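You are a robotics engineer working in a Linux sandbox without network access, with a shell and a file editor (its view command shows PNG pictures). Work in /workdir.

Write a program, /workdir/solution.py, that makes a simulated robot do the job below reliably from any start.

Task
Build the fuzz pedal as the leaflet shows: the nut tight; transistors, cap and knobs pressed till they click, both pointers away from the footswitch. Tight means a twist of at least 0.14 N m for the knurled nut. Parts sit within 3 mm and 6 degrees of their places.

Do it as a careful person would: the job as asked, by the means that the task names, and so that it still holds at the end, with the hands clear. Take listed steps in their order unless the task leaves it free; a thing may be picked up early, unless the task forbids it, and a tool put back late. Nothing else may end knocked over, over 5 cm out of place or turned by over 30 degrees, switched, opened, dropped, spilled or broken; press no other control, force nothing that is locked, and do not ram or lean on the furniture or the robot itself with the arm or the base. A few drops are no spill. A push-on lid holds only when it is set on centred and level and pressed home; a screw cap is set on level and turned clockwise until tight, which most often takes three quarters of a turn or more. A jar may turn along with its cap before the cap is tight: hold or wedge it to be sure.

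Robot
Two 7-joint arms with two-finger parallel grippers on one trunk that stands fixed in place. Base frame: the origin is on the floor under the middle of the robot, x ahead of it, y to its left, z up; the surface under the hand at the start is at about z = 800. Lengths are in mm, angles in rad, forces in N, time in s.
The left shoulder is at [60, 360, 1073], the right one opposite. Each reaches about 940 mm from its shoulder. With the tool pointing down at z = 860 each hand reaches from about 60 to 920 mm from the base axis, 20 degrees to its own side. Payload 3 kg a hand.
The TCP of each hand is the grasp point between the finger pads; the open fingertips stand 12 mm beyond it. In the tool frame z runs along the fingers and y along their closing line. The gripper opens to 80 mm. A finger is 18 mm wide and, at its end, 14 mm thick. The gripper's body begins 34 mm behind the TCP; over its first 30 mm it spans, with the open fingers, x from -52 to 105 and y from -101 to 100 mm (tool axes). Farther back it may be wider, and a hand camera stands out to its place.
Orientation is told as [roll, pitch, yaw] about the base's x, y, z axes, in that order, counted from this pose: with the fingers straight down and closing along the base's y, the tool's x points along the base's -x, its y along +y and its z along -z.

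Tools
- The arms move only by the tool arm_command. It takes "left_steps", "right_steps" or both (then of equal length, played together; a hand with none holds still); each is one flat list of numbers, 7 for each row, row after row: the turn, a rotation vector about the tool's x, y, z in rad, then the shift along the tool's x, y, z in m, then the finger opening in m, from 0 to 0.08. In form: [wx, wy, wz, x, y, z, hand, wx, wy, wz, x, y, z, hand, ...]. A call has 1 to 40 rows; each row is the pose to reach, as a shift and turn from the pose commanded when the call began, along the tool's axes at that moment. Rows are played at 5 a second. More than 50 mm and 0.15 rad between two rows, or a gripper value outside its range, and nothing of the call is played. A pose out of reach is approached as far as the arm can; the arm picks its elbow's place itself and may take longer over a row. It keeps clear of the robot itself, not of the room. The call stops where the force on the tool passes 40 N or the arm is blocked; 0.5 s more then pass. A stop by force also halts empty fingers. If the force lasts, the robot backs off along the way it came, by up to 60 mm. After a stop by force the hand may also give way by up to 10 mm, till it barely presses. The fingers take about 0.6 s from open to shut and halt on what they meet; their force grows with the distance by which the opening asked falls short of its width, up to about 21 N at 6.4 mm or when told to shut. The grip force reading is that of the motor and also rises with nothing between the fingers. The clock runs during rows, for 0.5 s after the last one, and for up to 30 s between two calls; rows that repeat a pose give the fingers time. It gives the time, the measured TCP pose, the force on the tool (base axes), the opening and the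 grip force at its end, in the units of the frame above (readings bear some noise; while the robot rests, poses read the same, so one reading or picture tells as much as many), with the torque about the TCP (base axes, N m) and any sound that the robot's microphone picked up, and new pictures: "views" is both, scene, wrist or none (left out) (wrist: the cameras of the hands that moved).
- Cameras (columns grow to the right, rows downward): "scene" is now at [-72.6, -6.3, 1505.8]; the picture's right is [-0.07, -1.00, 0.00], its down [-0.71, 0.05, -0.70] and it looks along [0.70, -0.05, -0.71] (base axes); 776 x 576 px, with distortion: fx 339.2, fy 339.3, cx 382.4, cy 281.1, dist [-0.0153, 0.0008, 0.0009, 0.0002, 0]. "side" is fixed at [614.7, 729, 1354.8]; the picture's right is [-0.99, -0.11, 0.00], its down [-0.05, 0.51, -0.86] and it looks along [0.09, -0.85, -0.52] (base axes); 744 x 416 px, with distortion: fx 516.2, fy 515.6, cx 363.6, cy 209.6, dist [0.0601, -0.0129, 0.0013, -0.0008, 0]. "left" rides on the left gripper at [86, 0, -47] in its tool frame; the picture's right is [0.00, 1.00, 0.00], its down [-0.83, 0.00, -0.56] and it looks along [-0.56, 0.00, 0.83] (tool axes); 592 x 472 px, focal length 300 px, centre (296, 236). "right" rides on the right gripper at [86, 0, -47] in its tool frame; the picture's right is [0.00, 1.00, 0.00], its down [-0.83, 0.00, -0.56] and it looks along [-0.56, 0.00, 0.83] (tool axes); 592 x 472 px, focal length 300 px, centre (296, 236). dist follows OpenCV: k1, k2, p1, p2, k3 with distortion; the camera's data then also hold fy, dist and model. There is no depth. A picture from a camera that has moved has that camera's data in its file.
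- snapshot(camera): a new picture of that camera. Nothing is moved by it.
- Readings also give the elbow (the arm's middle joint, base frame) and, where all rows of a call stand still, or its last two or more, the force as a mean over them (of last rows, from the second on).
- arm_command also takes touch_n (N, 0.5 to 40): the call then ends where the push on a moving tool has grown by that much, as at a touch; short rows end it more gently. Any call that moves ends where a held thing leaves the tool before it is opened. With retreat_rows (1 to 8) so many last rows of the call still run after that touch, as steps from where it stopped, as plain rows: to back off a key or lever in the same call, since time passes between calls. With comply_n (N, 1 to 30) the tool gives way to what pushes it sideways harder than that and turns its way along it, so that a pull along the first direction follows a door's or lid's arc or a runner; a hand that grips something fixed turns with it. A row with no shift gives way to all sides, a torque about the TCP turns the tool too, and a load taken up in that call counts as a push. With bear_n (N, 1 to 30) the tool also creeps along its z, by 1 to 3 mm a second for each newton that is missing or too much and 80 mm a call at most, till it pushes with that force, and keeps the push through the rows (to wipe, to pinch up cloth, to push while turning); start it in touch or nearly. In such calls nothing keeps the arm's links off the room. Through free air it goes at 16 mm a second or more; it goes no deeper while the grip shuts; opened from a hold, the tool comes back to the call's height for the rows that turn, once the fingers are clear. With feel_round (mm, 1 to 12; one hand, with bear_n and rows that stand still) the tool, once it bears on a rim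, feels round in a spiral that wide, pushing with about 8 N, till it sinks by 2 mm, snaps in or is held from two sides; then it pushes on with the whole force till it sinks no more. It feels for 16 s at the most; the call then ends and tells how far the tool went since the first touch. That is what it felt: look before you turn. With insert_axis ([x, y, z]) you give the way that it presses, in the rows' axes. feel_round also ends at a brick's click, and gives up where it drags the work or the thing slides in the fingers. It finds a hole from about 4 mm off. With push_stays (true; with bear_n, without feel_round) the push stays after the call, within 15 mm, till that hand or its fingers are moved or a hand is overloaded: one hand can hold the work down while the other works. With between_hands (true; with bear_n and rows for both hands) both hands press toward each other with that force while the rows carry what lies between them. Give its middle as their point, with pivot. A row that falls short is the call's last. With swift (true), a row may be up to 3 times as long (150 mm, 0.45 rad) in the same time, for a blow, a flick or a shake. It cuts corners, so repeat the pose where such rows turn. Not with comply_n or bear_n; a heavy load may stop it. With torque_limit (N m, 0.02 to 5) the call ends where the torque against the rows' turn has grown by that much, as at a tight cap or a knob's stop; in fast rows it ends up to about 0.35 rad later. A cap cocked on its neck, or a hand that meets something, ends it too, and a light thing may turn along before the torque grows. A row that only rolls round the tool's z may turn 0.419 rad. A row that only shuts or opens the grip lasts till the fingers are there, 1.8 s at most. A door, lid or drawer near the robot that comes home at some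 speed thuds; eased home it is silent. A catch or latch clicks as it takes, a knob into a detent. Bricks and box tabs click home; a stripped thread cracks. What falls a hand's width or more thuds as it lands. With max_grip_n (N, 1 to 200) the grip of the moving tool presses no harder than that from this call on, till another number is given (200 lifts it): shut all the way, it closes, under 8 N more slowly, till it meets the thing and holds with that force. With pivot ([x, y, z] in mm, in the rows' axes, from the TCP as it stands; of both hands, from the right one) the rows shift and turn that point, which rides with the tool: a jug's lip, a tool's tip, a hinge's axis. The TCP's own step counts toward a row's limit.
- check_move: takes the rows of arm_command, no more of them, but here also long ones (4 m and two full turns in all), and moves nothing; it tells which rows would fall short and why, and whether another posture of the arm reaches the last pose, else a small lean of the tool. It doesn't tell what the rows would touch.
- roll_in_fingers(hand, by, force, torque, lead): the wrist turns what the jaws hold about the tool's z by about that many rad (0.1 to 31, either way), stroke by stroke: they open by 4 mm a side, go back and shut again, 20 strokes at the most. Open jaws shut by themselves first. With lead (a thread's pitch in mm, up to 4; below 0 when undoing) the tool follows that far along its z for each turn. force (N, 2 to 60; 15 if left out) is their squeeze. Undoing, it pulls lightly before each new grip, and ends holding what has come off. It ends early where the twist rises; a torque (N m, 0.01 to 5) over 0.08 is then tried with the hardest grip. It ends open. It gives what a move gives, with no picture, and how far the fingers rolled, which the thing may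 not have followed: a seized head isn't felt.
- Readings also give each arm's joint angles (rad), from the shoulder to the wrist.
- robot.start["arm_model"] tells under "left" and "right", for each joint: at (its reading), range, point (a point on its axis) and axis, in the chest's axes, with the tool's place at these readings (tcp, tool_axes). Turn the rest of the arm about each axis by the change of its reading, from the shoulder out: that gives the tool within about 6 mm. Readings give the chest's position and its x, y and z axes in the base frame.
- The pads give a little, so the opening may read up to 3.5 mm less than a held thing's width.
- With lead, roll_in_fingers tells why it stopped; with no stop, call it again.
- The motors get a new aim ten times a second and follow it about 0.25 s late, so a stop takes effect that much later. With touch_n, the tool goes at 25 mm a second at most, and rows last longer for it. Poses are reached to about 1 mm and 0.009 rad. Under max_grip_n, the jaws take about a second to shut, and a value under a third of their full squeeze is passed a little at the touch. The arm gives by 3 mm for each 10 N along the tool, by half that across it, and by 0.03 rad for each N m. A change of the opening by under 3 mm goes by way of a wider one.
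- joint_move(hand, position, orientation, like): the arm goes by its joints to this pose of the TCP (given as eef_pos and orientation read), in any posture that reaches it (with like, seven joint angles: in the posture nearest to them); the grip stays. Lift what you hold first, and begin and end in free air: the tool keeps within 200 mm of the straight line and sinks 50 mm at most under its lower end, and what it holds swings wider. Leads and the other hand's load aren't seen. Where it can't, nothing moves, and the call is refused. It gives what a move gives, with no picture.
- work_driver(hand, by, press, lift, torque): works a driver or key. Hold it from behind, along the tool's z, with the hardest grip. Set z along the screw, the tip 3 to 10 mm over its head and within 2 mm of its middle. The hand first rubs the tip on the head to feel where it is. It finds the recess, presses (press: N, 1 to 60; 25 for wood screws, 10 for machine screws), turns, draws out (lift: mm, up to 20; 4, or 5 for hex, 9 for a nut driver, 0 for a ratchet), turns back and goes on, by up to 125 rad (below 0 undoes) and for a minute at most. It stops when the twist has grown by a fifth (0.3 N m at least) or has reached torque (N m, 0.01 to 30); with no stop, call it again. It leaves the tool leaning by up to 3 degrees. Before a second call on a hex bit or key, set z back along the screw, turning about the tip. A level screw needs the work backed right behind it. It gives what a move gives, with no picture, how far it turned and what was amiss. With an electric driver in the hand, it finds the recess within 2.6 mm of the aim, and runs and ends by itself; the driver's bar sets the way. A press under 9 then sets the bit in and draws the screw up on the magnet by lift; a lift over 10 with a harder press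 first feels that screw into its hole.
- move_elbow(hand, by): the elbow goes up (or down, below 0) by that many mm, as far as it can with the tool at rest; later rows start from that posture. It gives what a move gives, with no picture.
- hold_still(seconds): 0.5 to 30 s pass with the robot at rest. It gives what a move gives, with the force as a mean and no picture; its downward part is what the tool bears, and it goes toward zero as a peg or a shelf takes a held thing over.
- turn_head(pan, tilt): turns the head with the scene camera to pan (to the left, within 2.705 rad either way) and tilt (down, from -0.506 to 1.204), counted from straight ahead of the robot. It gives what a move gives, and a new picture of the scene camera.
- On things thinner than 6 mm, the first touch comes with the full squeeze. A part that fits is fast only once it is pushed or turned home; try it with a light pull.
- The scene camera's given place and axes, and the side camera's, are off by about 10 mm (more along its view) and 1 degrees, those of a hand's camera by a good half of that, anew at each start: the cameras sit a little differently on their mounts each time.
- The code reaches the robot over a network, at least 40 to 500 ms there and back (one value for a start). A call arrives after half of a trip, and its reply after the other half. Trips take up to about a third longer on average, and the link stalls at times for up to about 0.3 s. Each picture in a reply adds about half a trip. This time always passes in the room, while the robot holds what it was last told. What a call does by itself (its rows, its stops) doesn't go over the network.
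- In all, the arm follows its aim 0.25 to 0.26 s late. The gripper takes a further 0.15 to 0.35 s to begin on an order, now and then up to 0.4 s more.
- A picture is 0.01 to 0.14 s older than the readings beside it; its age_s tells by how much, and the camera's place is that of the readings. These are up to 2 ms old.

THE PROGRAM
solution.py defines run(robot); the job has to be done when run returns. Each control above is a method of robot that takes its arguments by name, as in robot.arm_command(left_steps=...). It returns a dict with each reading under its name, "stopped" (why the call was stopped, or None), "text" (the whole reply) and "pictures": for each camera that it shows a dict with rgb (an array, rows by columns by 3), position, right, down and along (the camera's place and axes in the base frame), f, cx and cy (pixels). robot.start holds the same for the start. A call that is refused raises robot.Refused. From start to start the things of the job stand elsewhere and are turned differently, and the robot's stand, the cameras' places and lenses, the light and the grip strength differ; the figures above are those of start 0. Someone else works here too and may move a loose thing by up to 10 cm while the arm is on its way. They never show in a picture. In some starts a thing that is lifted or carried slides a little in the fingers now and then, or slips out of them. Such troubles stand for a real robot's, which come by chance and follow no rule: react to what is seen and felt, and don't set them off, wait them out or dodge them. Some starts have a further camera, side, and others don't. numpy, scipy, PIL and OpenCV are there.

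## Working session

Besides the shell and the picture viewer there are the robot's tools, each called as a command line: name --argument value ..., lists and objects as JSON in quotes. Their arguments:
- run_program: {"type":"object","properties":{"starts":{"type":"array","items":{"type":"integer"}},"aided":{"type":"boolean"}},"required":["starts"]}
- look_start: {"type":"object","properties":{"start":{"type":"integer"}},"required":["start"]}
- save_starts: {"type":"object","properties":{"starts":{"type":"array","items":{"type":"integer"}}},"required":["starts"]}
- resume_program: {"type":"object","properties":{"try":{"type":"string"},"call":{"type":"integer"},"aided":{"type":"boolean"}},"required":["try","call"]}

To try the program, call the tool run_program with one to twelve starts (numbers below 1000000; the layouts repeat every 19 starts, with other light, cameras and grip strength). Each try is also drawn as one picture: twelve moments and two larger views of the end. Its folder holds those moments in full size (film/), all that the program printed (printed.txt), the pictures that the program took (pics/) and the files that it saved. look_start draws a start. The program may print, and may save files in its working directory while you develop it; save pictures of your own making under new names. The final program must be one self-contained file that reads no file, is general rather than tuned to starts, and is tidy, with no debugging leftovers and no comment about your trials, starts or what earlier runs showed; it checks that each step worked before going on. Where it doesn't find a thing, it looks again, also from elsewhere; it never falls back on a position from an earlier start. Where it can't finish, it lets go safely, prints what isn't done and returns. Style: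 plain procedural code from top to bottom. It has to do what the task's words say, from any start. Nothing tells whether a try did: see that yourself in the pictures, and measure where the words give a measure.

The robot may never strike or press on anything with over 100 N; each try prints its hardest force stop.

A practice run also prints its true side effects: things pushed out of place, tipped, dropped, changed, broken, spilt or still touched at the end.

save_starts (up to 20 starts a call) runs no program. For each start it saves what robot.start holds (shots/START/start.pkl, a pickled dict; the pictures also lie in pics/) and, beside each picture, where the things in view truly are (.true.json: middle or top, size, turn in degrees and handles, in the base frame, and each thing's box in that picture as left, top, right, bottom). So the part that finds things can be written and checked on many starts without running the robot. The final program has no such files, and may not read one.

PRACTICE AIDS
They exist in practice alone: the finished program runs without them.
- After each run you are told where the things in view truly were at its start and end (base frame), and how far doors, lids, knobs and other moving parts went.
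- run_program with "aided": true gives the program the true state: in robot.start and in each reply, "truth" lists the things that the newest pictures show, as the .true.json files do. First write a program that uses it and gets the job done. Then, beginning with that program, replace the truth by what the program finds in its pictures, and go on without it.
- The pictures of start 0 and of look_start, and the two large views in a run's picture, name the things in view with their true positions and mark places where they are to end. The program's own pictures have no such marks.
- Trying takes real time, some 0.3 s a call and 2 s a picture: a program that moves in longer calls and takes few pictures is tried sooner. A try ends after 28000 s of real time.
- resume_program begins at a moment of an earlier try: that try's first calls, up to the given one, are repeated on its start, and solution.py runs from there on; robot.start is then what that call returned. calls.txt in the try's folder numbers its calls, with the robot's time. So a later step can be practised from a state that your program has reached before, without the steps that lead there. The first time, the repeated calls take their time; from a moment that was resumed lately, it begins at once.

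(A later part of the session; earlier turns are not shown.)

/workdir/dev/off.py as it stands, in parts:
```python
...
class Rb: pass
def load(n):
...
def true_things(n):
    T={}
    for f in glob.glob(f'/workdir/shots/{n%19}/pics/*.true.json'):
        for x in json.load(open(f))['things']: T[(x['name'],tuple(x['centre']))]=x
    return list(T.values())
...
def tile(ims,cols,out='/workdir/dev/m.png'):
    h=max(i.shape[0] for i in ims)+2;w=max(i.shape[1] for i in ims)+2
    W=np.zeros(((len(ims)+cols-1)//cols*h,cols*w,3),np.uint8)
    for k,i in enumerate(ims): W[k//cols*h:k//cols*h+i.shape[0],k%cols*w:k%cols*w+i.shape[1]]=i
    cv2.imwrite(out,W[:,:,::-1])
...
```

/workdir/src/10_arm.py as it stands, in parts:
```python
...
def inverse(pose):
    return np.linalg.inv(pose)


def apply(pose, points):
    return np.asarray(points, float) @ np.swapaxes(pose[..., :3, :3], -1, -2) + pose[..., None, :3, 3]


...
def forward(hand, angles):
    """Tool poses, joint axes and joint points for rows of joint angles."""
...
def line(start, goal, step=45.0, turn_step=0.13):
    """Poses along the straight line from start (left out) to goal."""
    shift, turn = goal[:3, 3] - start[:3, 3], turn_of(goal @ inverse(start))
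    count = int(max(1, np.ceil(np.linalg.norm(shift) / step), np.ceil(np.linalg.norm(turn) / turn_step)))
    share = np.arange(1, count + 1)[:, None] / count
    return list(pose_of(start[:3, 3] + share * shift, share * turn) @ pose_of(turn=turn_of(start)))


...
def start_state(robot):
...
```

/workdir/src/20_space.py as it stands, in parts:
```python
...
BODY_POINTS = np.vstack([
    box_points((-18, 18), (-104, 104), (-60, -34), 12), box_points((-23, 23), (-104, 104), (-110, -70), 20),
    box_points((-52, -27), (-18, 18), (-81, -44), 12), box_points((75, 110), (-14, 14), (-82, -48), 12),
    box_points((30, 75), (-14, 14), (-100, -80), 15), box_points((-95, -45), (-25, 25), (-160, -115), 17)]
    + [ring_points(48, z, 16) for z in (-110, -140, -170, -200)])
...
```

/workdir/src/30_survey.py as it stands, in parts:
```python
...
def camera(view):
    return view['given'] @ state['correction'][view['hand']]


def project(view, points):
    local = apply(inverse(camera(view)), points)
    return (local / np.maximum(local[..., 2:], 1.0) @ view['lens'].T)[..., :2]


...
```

View /workdir/dev/m.png

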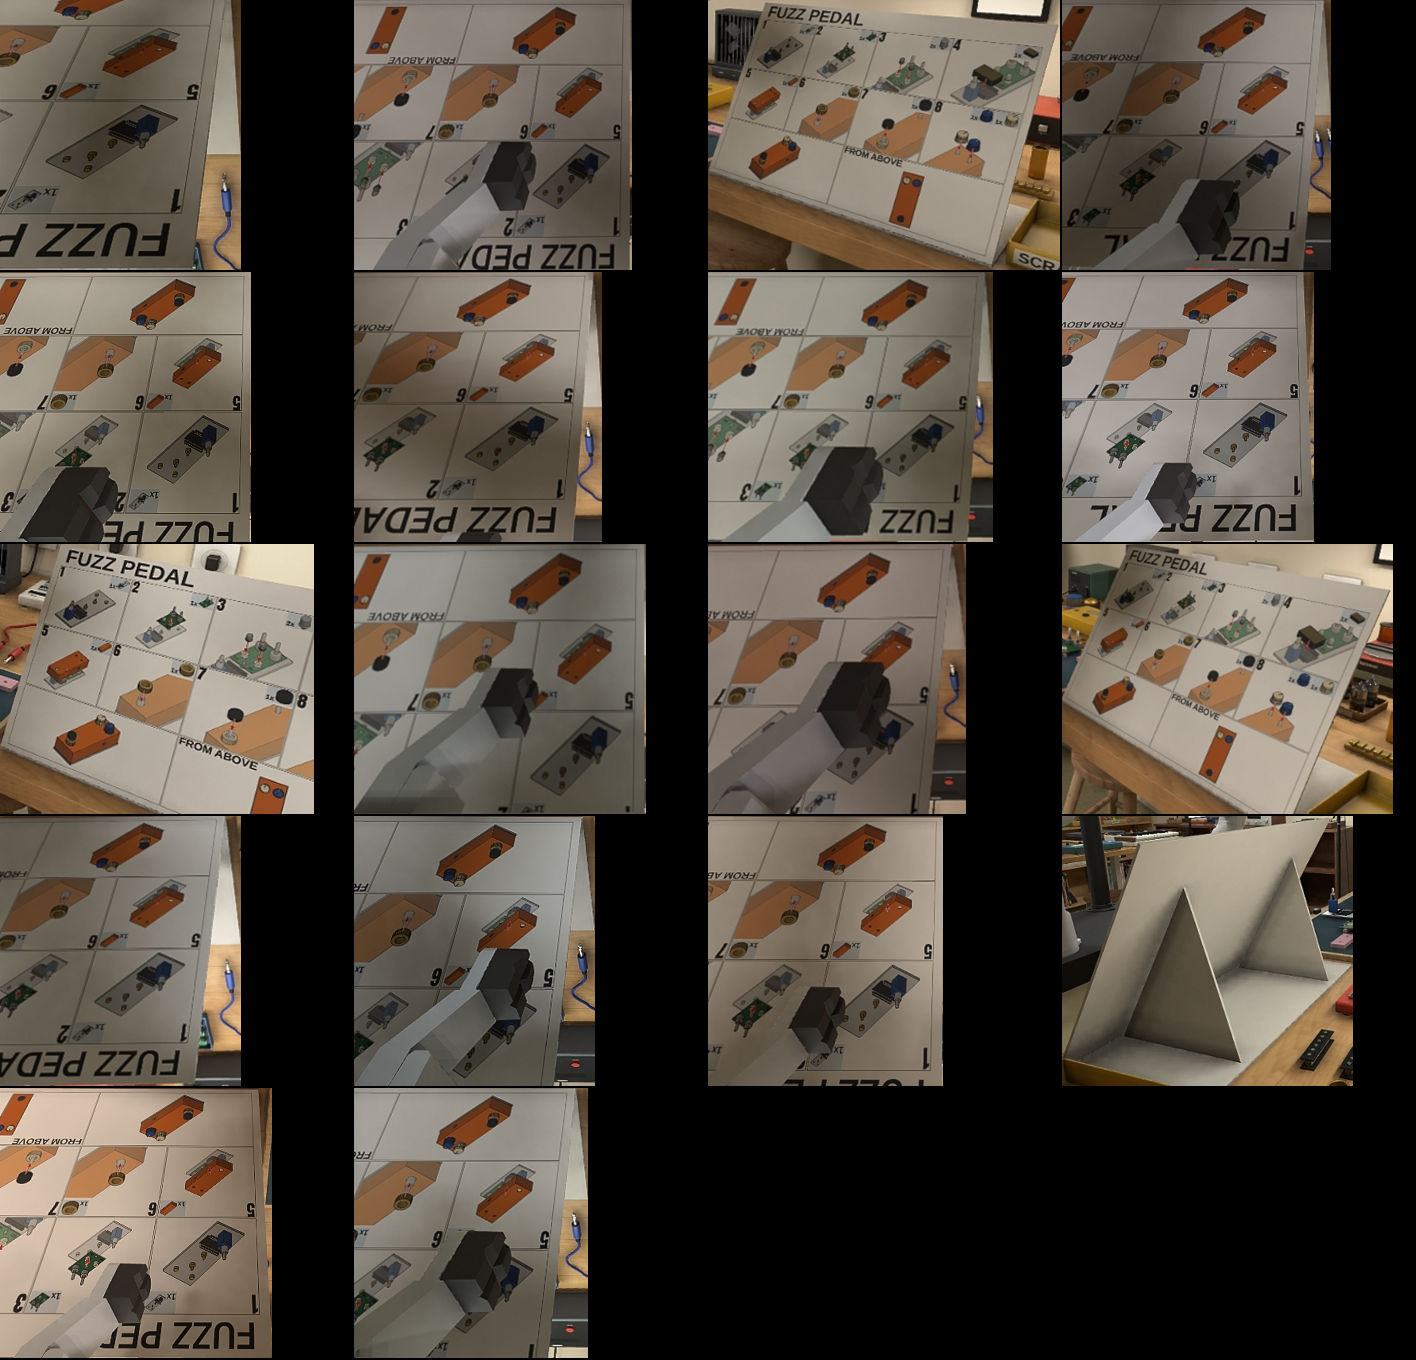

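```bash
cd /workdir; cat > dev/t_arm.py <<'E'
exec(open('/workdir/dev/off.py').read())
d=pickle.load(open('/workdir/runs/028_start0/x.pkl','rb')); r=Rb(); r.start=d['start']; start_state(r)
ims=[]
for v in d['views'][:6]:
    im=v['rgb'].copy()
    T,ax,pt=forward('right',v['q'][None]); pt=pt[0]; ax=ax[0]
    for p in project(v,apply(v['T'],BODY_POINTS)): cv2.circle(im,tuple(np.int32(p)),1,(255,0,255),-1)
    wrist,elbow=pt[5],pt[3]
    ms=[pt[6]*0.1+(wrist+pt[6])*0.45]+[wrist+s*(elbow-wrist) for s in (0,.15,.3,.5,.7)]
    for m in ms:
        dist=np.linalg.norm(m-camera(v)[:3,3]); loc=apply(inverse(camera(v)),[m])[0]
        if loc[2]>60: cv2.circle(im,tuple(np.int32(project(v,[m])[0])),int(300*72/loc[2]),(0,255,0),1)
    a,b=project(v,[wrist,wrist+100*ax[5]]); cv2.line(im,tuple(np.int32(a)),tuple(np.int32(b)),(0,0,255),2)
    ims.append(im)
print(pt.round(),ax.round(2),T.round(2))
tile(ims,3)
E
python3 dev/t_arm.py
```

```text
[[  60. -360. 1073.]
 [  60. -360. 1073.]
 [  39. -366. 1388.]
 [ 111. -326. 1394.]
 [ 432. -149. 1254.]
 [ 432. -149. 1254.]
 [ 520.  -83. 1170.]] [[ 0.    0.    1.  ]
 [-0.26  0.97  0.  ]
 [-0.07 -0.02  1.  ]
 [-0.49  0.87 -0.02]
 [ 0.74  0.4  -0.54]
 [ 0.14  0.7   0.7 ]
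 [ 0.    0.71 -0.71]] [[[ 1.00000e-02  1.00000e+00  0.00000e+00  5.19990e+02]
  [ 7.10000e-01 -1.00000e-02  7.10000e-01 -1.19800e+01]
  [ 7.10000e-01 -0.00000e+00 -7.10000e-01  1.09872e+03]
  [ 0.00000e+00  0.00000e+00  0.00000e+00  1.00000e+00]]]
```

View /workdir/dev/m.png

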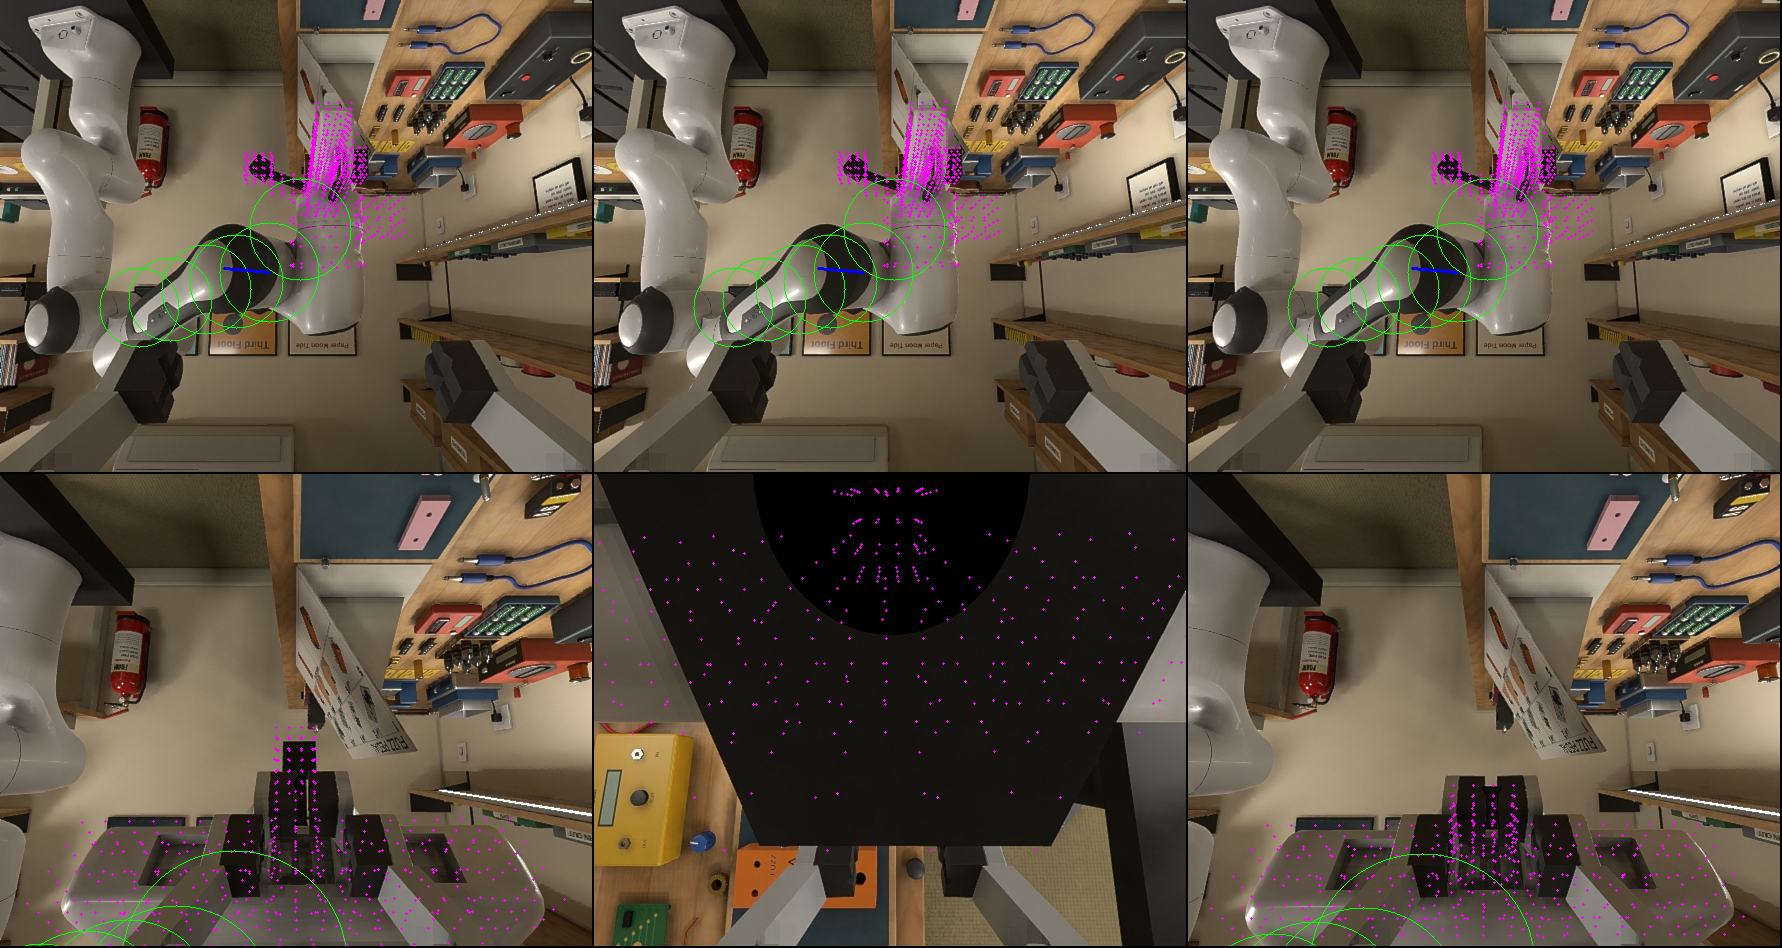

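```bash
cd /workdir; ls runs; for r in 014 015 016 017; do echo "== $r"; sed -n '/^def run/,$p' runs/${r}_start0/solution.py | head -42; head -c 1500 runs/${r}_start0/printed.txt; done
```

```text
002_start0
003_start0
004_start0
005_start0
006_start0
007_start0
008_start0
009_start0
010_start0
011_start0
012_start0
013_start0
014_start0
015_start0
016_start0
017_start0
018_start0
019_start0
020_start0
021_start0
022_start3
023_start3
024_start100
024_start101
024_start102
024_start105
024_start107
024_start109
024_start110
024_start111
024_start113
024_start95
024_start97
024_start99
026_start116
027_start120
027_start126
027_start128
027_start132
028_start0
== 014
def runin(robot,h,p,R,g,up=16,n=4,tol=0.25,verbose=True):
    p=np.array(p,float)
    move(robot,h,p+[0,0,up],R,g)
    r=rel(robot,h,[0,0,-up],g,n=2)
    for i in range(n):
        q,Q=pose(h); e,w=err(h,p,R)
        if verbose: print('  runin',i,e,w)
        if abs(e[:2]).max()<tol and abs(w).max()<4: break
        wv=Rot.from_matrix(Q.T@R).as_rotvec()
        rows=[]
        for u in (up,up,up/2,0): rows+=[*wv,*(Q.T@(p-q+[0,0,u])/1000),g/1000]
        note(robot.arm_command(**{h+'_steps':[float(x) for x in rows]}))
def T(robot,name,near=None):
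    t=robot.snapshot(camera='scene')['truth']; t=t['things'] if isinstance(t,dict) else t
    c=[x for x in t if name in x['name']]
    if near is not None: c.sort(key=lambda x:np.linalg.norm(np.array(x['centre'][:2])-near))
    return c[0]
def path(robot,h,pts,g):
    for p,rpy in pts: move(robot,h,p,rpy2R(rpy),g)

def run(robot):
    note(robot.start)
    h='right'
    rel(robot,h,[0,0,80],80,n=2); path(robot,h,[([600,-200,1100],[0,0,1.6]),([500,-250,1100],[0,0,0])],80)
    h='left'; R=rpy2R([0,0,0])
    move(robot,h,[730,124,930],R,32)
    runin(robot,h,[730,124,835],R,32,n=2); shot(robot,h,'n0')
    r=rel(robot,h,[0,0,-21],32,n=3,touch_n=4); show(h,r,'at')
    r=rel(robot,h,[0,0,0],0); show(h,r,'grip')
    r=rel(robot,h,[0,0,100],0,n=3); truth(robot,'nut'); shot(robot,h,'n1')
    move(robot,h,[555,0,915],R,0)
    runin(robot,h,[555,0,898],R,0,n=3); shot(robot,h,'n2');truth(robot,'nut')
    for k in range(9):
        r=rel(robot,h,[0,0,-6],0,n=2,touch_n=3); show(h,r,'down')
        if r['stopped']: break
    shot(robot,h,'n3');truth(robot,'nut')
    r=rel(robot,h,[0,0,0],0,n=6,bear_n=4); show(h,r,'bear')
    for k in range(6):
        r=note(robot.roll_in_fingers(hand=h,by=6.3,lead=1.0,torque=0.2)); show(h,r,'roll'); truth(robot,'nut','base')
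        if 'twist' in r['text'] or 'torque' in r['text'].replace('_torque',''): break
    shot(robot,h,'n4')
  runin 0 [ 0.1 -0.6  0.3] [-2. -2. -0.]
  runin 1 [ 0.2 -0.3  0.3] [-2. -2. -0.]
at t 250.4 [730.1, 123.8, 814.2] [0.0, 0.007, 0.0] F [-0.2, 0.0, -0.4] T [0.02, 0.02, -0.01] w 31.9 0.0 []
grip t 251.6 [730.1, 124.0, 814.0] [0.0, 0.007, 0.0] F [-0.4, 0.2, -1.0] T [0.02, -0.03, -0.05] w 21.0 21.2 []
   TRUE knurled nut [731.0, 124.0, 905.0] 60.0 0 [900.0, 910.0]
  runin 0 [-0.2 -0.6  0.1] [-3.  5. -2.]
  runin 1 [-0.4 -0.7 -0.9] [ 5. -5. -2.]
  runin 2 [0.2 0.2 0.3] [-4.  5.  7.]
   TRUE knurled nut [555.0, 0.0, 889.0] 60.0 1 [884.0, 894.0]
down t 264.6 [555.2, 0.0, 891.7] [-0.004, -0.003, -0.002] F [0.1, 0.1, -0.2] T [0.0, 0.02, 0.0] w 21.0 21.0 []
down t 265.6 [555.1, -0.2, 885.4] [-0.004, -0.003, -0.002] F [0.9, 0.6, -0.3] T [0.02, 0.0, 0.02] w 21.0 21.3 []
down t 266.6 [555.1, -0.3, 879.5] [-0.004, -0.003, -0.002] F [-0.3, 0.5, 0.1] T [-0.02, -0.01, 0.02] w 21.0 21.1 []
down t 267.9 [555.5, -0.3, 873.9] [-0.002, -0.003, -0.002] F [0.3, 0.7, -0.9] T [0.01, -0.02, -0.01] w 21.0 21.1 ['stopped in row 2 (left hand): TOUCH']
   TRUE knurled nut [555.0, 0.0, 865.0] 60.0 0 [860.0, 870.0]
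bear t 271.3 [555.5, -0.4, 873.9] [-0.002, -0.003, -0.002] F [-1.6, 2.9, 3.0] T [0.04, 0.03, 0.0] w 21.0 21.0 []
roll t 290.9 [555.0, -0.1, 871.9] [0.002, 0.01, 3.112] F [-0.1, 0.3, 0.8] T [-0.01, 0.01, 0.01] w 33.7 0.1 ['fingers rolled: 6.301', 'strokes: 3']
   TRUE knurled nut [555.0, 0.0, 864.0] 71.0 0 [859.0, 869.0]
   TRUE pedal base [615.0, 0.0, 846.0] -90.0 0 [812.0, 880.0]
roll t 320.0 [5== 015
def runin(robot,h,p,R,g,up=16,n=4,tol=0.25,verbose=True):
    p=np.array(p,float)
    move(robot,h,p+[0,0,up],R,g)
    r=rel(robot,h,[0,0,-up],g,n=2)
    for i in range(n):
        q,Q=pose(h); e,w=err(h,p,R)
        if verbose: print('  runin',i,e,w)
        if abs(e[:2]).max()<tol and abs(w).max()<4: break
        wv=Rot.from_matrix(Q.T@R).as_rotvec()
        rows=[]
        for u in (up,up,up/2,0): rows+=[*wv,*(Q.T@(p-q+[0,0,u])/1000),g/1000]
        note(robot.arm_command(**{h+'_steps':[float(x) for x in rows]}))
def T(robot,name,near=None):
    t=robot.snapshot(camera='scene')['truth']; t=t['things'] if isinstance(t,dict) else t
    c=[x for x in t if name in x['name']]
    if near is not None: c.sort(key=lambda x:np.linalg.norm(np.array(x['centre'][:2])-near))
    return c[0]
def path(robot,h,pts,g):
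    for p,rpy in pts: move(robot,h,p,rpy2R(rpy),g)

def run(robot):
    note(robot.start)
    h='left'
    n=T(robot,'nut'); print(n)
    p=np.array(n['centre'],float)
    R=rpy2R([0,0,3.0])
    move(robot,h,[p[0],p[1],900],R,34)
    runin(robot,h,[p[0],p[1],890],R,34,n=2)
    r=rel(robot,h,[0,0,-21],34,n=3,touch_n=4); show(h,r,'at')
    for k in range(2):
        r=note(robot.roll_in_fingers(hand=h,by=6.3,lead=1.0,torque=0.2)); show(h,r,'roll'); truth(robot,'nut','base')
        print(r['text'][-700:])
        if 'twist' in r['text'] or 'torque' in r['text'].replace('_torque',''): break
    shot(robot,h,'n4')
{'name': 'knurled nut', 'centre': [550.0, 4.0, 859.0], 'size': [22.0, 21.0, 10.0], 'yaw': 66.0, 'tilt': 0, 'foot_top_z': [854.0, 864.0]}
  runin 0 [ 0.9  0.4 -0.2] [ 3. -0.  4.]
  runin 1 [ 0.3 -0.3 -0.3] [-5.  1. -7.]
at t 443.4 [550.5, 4.1, 868.8] [-0.003, 0.0, 3.002] F [0.4, 0.8, -0.5] T [-0.02, 0.0, -0.02] w 33.7 0.0 []
roll t 476.5 [548.7, 7.4, 869.7] [0.0, 0.002, 2.984] F [0.6, 0.1, -0.1] T [0.02, -0.02, 0.02] w 33.6 0.1 ['fingers rolled: 6.301', 'strokes: 3']
   TRUE knurled nut [550.0, 7.0, 859.0] 41.0 0 [854.0, 864.0]
   TRUE pedal base [610.0, -1.0, 846.0] -98.0 0 [812.0, 880.0]
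, 0.08]
left_torque: [0.02, -0.02, 0.02]
left_gripper_width: 33.6
left_grip_force: 0.1
left_joint angles: [-0.054, 0.571, 0.709, 1.998, -0.536, 0.763, -2.323]
left_elbow: [284.3, 319.1, 1305.1]
right_eef_pos: [499.0, -250.2, 1099.2]
right_orientation: [-0.002, -0.005, 0.003]
right_ft_force: [0.7, -0.3, -0.4]
right_mean force: [0.03, 0.15, -0.06]
right_torque: [-0.01, -0.01, 0.0]
right_gripper_width: 79.9
right_grip_force: 0.0
right_joint angles: [0.054, -0.316, 0.178, 2.332, 0.058, 1.117, 0.194]
right_elbow: [39.2, -347.0, 1399.1]
chest position: [0.1, 0.0, 1073.1]
chest axes: [[1.0, 0.0, 0.0], [0.0, 1.0, 0.0], [0.0, 0.0, 1.0]]
head pan, tilt: [-0.068, 0.792]
fingers rolled: 6.301
strokes: 3
roll t 508.8 [548.6, 9.1, 871.2] [-0.002, -0.002, 2.979] F [-0.4, 0.2, -0.3] T [-0.04, -0.02, -0.03] w 34.2 0.1 ['fingers rolled: 6.301', 'strokes: 3']
   TRUE knurled nut [550.0, 9.0, 859.0] 40.0 0 [854== 016
def runin(robot,h,p,R,g,up=16,n=4,tol=0.25,verbose=True):
    p=np.array(p,float)
    move(robot,h,p+[0,0,up],R,g)
    r=rel(robot,h,[0,0,-up],g,n=2)
    for i in range(n):
        q,Q=pose(h); e,w=err(h,p,R)
        if verbose: print('  runin',i,e,w)
        if abs(e[:2]).max()<tol and abs(w).max()<4: break
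        wv=Rot.from_matrix(Q.T@R).as_rotvec()
        rows=[]
        for u in (up,up,up/2,0): rows+=[*wv,*(Q.T@(p-q+[0,0,u])/1000),g/1000]
        note(robot.arm_command(**{h+'_steps':[float(x) for x in rows]}))
def T(robot,name,near=None):
    t=robot.snapshot(camera='scene')['truth']; t=t['things'] if isinstance(t,dict) else t
    c=[x for x in t if name in x['name']]
    if near is not None: c.sort(key=lambda x:np.linalg.norm(np.array(x['centre'][:2])-near))
    return c[0]
def path(robot,h,pts,g):
    for p,rpy in pts: move(robot,h,p,rpy2R(rpy),g)

def roll(robot,h,a,g,n=1,dz=0,**kw):
    rows=[]
    for i in range(1,n+1): rows+=[0,0,a*i/n,0,0,dz*i/n/1000,g/1000]
    return note(robot.arm_command(**{h+'_steps':[float(x) for x in rows]},**kw))
def tq(robot,h,n=6):
    t=[]
    for i in range(n):
        r=note(robot.hold_still(seconds=0.5)); t.append(r[h+'_torque'])
    return np.mean(t,0).round(3), np.std(t,0).round(3), r[h+'_mean force']
def run(robot):
    note(robot.start)
    h='left'
    n=T(robot,'nut'); print(n)
    p=np.array(n['centre'],float)
    R=rpy2R([0,0,3.0])
    move(robot,h,[p[0],p[1],900],R,34)
    runin(robot,h,[p[0],p[1],890],R,34,n=2)
    r=rel(robot,h,[0,0,-22],34,n=3,touch_n=4); show(h,r,'at')
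    print(tq(robot,h))
    r=rel(robot,h,[0,0,0],0); show(h,r,'grip')
    print(r['text'])
    print(tq(robot,h))
{'name': 'knurled nut', 'centre': [550.0, 4.0, 859.0], 'size': [22.0, 21.0, 10.0], 'yaw': 66.0, 'tilt': 0, 'foot_top_z': [854.0, 864.0]}
  runin 0 [ 1.3  0.4 -1.1] [ 3. -0.  4.]
  runin 1 [-0.5  0.  -0.3] [-5.  1. -5.]
at t 443.5 [550.5, 4.2, 868.2] [-0.004, 0.0, 3.004] F [0.0, -0.1, 0.3] T [0.03, 0.02, -0.04] w 33.4 0.1 []
(array([ 0.002, -0.005, -0.013]), array([0.018, 0.018, 0.012]), [0.09, 0.15, -0.11])
grip t 451.2 [550.5, 4.3, 868.4] [-0.002, 0.0, 3.004] F [-0.3, 1.0, 0.0] T [-0.05, 0.02, 0.02] w 20.5 20.9 []
time_s: 451.2
left_eef_pos: [550.5, 4.3, 868.4]
left_orientation: [-0.002, 0.0, 3.004]
left_ft_force: [-0.3, 1.0, 0.0]
left_mean force: [0.2, 0.62, 0.0]
left_torque: [-0.05, 0.02, 0.02]
left_gripper_width: 20.5
left_grip_force: 20.9
left_joint angles: [-0.047, 0.583, 0.707, 1.983, -0.543, 0.771, -2.299]
left_elbow: [291.4, 315.4, 1300.6]
right_eef_pos: [499.1, -250.2, 1099.6]
right_orientation: [-0.002, -0.005, 0.003]
right_ft_force: [0.0, -0.5, 0.3]
right_mean force: [0.0, -0.11, 0.22]
right_torque: [0.02, -0.02, -0.02]
right_gripper_width: 79.9
right_grip_force: 0.1
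right_joint angles: [0.054, -0.316, 0.178, 2.332, 0.058, 1.117, 0.194]
right_elbow: [39.6, -346.9, 1400.3]
left joints allow a turn about the tool's z of: [1.571, -5.236]
chest position: [0.1, 0.0, 1073.1]
chest axes: [[1.0, 0.0, 0.0], [0.0, 1.0, 0.0], [0.0, 0.0, 1.0]]
head pan, tilt: [-0.068, 0.792]
(array([-0.02 , -0.003,  0.018]), array([0.024, 0.011, 0.028]), [0.03, 0.67, -0.3])
roll t 458.8 [550.== 017
def runin(robot,h,p,R,g,up=16,n=4,tol=0.25,verbose=True):
    p=np.array(p,float)
    move(robot,h,p+[0,0,up],R,g)
    r=rel(robot,h,[0,0,-up],g,n=2)
    for i in range(n):
        q,Q=pose(h); e,w=err(h,p,R)
        if verbose: print('  runin',i,e,w)
        if abs(e[:2]).max()<tol and abs(w).max()<4: break
        wv=Rot.from_matrix(Q.T@R).as_rotvec()
        rows=[]
        for u in (up,up,up/2,0): rows+=[*wv,*(Q.T@(p-q+[0,0,u])/1000),g/1000]
        note(robot.arm_command(**{h+'_steps':[float(x) for x in rows]}))
def T(robot,name,near=None):
    t=robot.snapshot(camera='scene')['truth']; t=t['things'] if isinstance(t,dict) else t
    c=[x for x in t if name in x['name']]
    if near is not None: c.sort(key=lambda x:np.linalg.norm(np.array(x['centre'][:2])-near))
    return c[0]
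def path(robot,h,pts,g):
    for p,rpy in pts: move(robot,h,p,rpy2R(rpy),g)
def roll(robot,h,a,g,n=1,dz=0,**kw):
    rows=[]
    for i in range(1,n+1): rows+=[0,0,a*i/n,0,0,dz*i/n/1000,g/1000]
    return note(robot.arm_command(**{h+'_steps':[float(x) for x in rows]},**kw))
def tq(robot,h,n=6):
    t=[]
    for i in range(n):
        r=note(robot.hold_still(seconds=0.5)); t.append(r[h+'_torque'])
    return np.mean(t,0).round(3), np.std(t,0).round(3), r[h+'_mean force']
def nb(robot):
    t=robot.snapshot(camera='scene')['truth']; t=t['things'] if isinstance(t,dict) else t
    d={x['name']:x for x in t}
    a,b=d['knurled nut'],d['pedal base']
    print('     nut',a['centre'],'base',b['centre'],b['yaw'],'rel',(a['yaw']-b['yaw'])%360)

def run(robot):
    note(robot.start)
    h='left'
    n=T(robot,'nut'); print(n)
    p=np.array(n['centre'],float)
    R=rpy2R([0,0,3.0])
    move(robot,h,[p[0],p[1],900],R,34)
    runin(robot,h,[p[0],p[1],890],R,34,n=2)
{'name': 'knurled nut', 'centre': [550.0, 4.0, 859.0], 'size': [22.0, 21.0, 10.0], 'yaw': 66.0, 'tilt': 0, 'foot_top_z': [854.0, 864.0]}
  runin 0 [ 0.6 -0.2 -0.5] [ 3. -0.  4.]
  runin 1 [-0.5  0.1 -0.2] [-5. -2.  2.]
at t 443.3 [550.6, 4.1, 870.5] [-0.004, 0.002, 2.993] F [0.0, -0.1, 0.4] T [0.03, 0.02, -0.04] w 33.4 0.1 []
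grip t 444.5 [550.7, 4.3, 870.6] [-0.002, 0.002, 2.993] F [0.0, 0.9, -0.1] T [-0.03, 0.02, 0.01] w 20.2 21.2 []
roll 0.08 t 446.5 [550.8, 4.2, 870.5] [-0.002, -0.002, 2.873] F [-0.2, -0.2, 0.1] T [0.03, -0.01, -0.06] w 20.2 20.9 ['stopped in row 4 (left hand): the torque grew by the amount asked; the commanded pose is now the measured one']
     nut [550.0, 4.0, 859.0] base [610.0, -1.0, 846.0] -95.0 rel 153.0
roll 0.1 t 451.0 [550.6, 4.2, 869.7] [-0.002, -0.002, 2.824] F [0.2, 0.4, 0.7] T [0.03, 0.03, -0.03] w 20.3 20.8 ['stopped in row 3 (left hand): the torque grew by the amount asked; the commanded pose is now the measured one']
     nut [550.0, 4.0, 859.0] base [610.0, -1.0, 846.0] -95.0 rel 150.0
roll 0.12 t 455.5 [550.5, 4.2, 869.6] [-0.002, -0.002, 2.787] F [0.6, -0.5, -0.2] T [-0.01, -0.01, -0.03] w 20.4 21.0 ['stopped in row 3 (left hand): the torque grew by the amount asked; the commanded pose is now the measured one']
     nut [550.0, 4.0, 859.0] base [610.0, -1.0, 846.0] -95.0 rel 147.0
roll 0.14 t 459.9 [550.5, 4.2, 869.6] [-0.002, -0.002, 2.749] F [1.3, -0.1, -0.2] T [-0.03, 0.03, -0.12] w 20.1 20.9 ['stopped in row 3 (left hand): the torq
```

```bash
cd /workdir; tail -14 runs/017_start0/solution.py; tail -c +1400 runs/017_start0/printed.txt | cut -c1-200 | head -30; tail -9 runs/016_start0/solution.py; tail -14 runs/016_start0/printed.txt | cut -c1-220; python3 - <<'E'
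exec(open('/workdir/dev/off.py').read())
for n in range(19):
    print(n,[t['centre'][:2] for t in true_things(n) if t['name']=='pedal base'],end='; ')
E
```

```text
def run(robot):
    note(robot.start)
    h='left'
    n=T(robot,'nut'); print(n)
    p=np.array(n['centre'],float)
    R=rpy2R([0,0,3.0])
    move(robot,h,[p[0],p[1],900],R,34)
    runin(robot,h,[p[0],p[1],890],R,34,n=2)
    r=rel(robot,h,[0,0,-20],34,n=3,touch_n=4); show(h,r,'at')
    r=rel(robot,h,[0,0,0],0); show(h,r,'grip')
    for lim in (0.08,0.1,0.12,0.14,0.16,0.18,0.2,0.25):
        r=roll(robot,h,0.4,0,n=10,bear_n=4,torque_limit=lim); show(h,r,f'roll {lim}'); nb(robot)
        r=rel(robot,h,[0,0,0],30); r=rel(robot,h,[0,0,870-pose(h)[0][2]],30); r=rel(robot,h,[0,0,0],0)
.749] F [1.3, -0.1, -0.2] T [-0.03, 0.03, -0.12] w 20.1 20.9 ['stopped in row 3 (left hand): the torque grew by the amount asked; the commanded pose is now the measured one']
     nut [550.0, 4.0, 859.0] base [610.0, -1.0, 846.0] -95.0 rel 145.0
roll 0.16 t 464.3 [550.5, 4.2, 869.6] [0.0, 0.0, 2.711] F [0.0, 0.4, 0.5] T [-0.02, 0.03, -0.07] w 20.4 20.6 ['stopped in row 3 (left hand): the torque grew by the amount asked; the commanded pose is 
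     nut [550.0, 4.0, 859.0] base [610.0, -1.0, 846.0] -95.0 rel 143.0
roll 0.18 t 468.7 [550.6, 4.1, 869.6] [0.0, 0.0, 2.681] F [-0.3, 1.4, -0.9] T [0.02, 0.01, -0.05] w 20.5 20.8 ['stopped in row 3 (left hand): the torque grew by the amount asked; the commanded pose is
     nut [550.0, 4.0, 859.0] base [610.0, -1.0, 846.0] -95.0 rel 141.0
roll 0.2 t 473.3 [550.9, 4.1, 870.4] [0.0, 0.002, 2.613] F [0.1, -0.2, 0.2] T [0.04, 0.03, -0.02] w 20.4 21.0 ['stopped in row 3 (left hand): the torque grew by the amount asked; the commanded pose is
     nut [550.0, 4.0, 859.0] base [610.0, -1.0, 846.0] -95.0 rel 139.0
roll 0.25 t 480.4 [550.9, 3.6, 870.4] [0.002, 0.005, 2.217] F [-0.6, -2.5, 3.0] T [0.02, -0.01, 0.05] w 20.9 21.1 []
     nut [550.0, 4.0, 859.0] base [610.0, -1.0, 846.0] -95.0 rel 137.0
    move(robot,h,[p[0],p[1],900],R,34)
    runin(robot,h,[p[0],p[1],890],R,34,n=2)
    r=rel(robot,h,[0,0,-22],34,n=3,touch_n=4); show(h,r,'at')
    print(tq(robot,h))
    r=rel(robot,h,[0,0,0],0); show(h,r,'grip')
    print(r['text'])
    print(tq(robot,h))
    for k in range(10):
        r=roll(robot,h,0.1,0,n=2); show(h,r,'roll'); print(tq(robot,h)); truth(robot,'nut','base')
   TRUE knurled nut [550.0, 4.0, 859.0] 27.0 0 [854.0, 864.0]
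   TRUE pedal base [607.0, -15.0, 846.0] -109.0 0 [812.0, 880.0]
roll t 513.1 [550.6, 3.5, 868.7] [-0.004, 0.0, 2.202] F [3.3, -0.2, -0.6] T [-0.02, -0.02, 0.11] w 20.5 21.3 []
(array([-0.023, -0.025,  0.078]), array([0.017, 0.01 , 0.018]), [2.06, 0.48, 0.06])
   TRUE knurled nut [550.0, 4.0, 859.0] 22.0 0 [854.0, 864.0]
   TRUE pedal base [605.0, -20.0, 846.0] -114.0 0 [812.0, 880.0]
roll t 520.9 [550.3, 3.8, 868.7] [-0.002, -0.002, 2.11] F [0.3, 0.9, -0.2] T [-0.02, 0.05, 0.14] w 20.8 21.1 []
(array([-0.005, -0.012,  0.07 ]), array([0.029, 0.045, 0.026]), [0.41, 0.55, 0.17])
   TRUE knurled nut [550.0, 4.0, 859.0] 19.0 0 [854.0, 864.0]
   TRUE pedal base [605.0, -22.0, 846.0] -115.0 0 [812.0, 880.0]
roll t 528.6 [550.7, 3.6, 868.7] [-0.002, -0.003, 2.011] F [1.1, 0.5, 0.3] T [-0.01, -0.01, 0.2] w 21.2 20.1 []
(array([ 0.007, -0.003,  0.055]), array([0.025, 0.043, 0.031]), [-0.07, -0.01, 0.06])
   TRUE knurled nut [551.0, 4.0, 859.0] 19.0 0 [854.0, 864.0]
   TRUE pedal base [605.0, -22.0, 846.0] -116.0 0 [812.0, 880.0]
0 [[615.0, 0.0]]; 1 [[715.0, -50.0]]; 2 [[765.0, -50.0]]; 3 [[715.0, 100.0]]; 4 [[765.0, 0.0]]; 5 [[665.0, 50.0]]; 6 [[665.0, -50.0]]; 7 [[615.0, -100.0]]; 8 [[715.0, -100.0]]; 9 [[715.0, 0.0]]; 10 [[715.0, -100.0]]; 11 [[615.0, -50.0]]; 12 [[715.0, -50.0]]; 13 [[665.0, 0.0]]; 14 [[715.0, 50.0]]; 15 [[715.0, 50.0]]; 16 [[715.0, -50.0]]; 17 [[615.0, -50.0]]; 18 [[765.0, 0.0]]; 
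```

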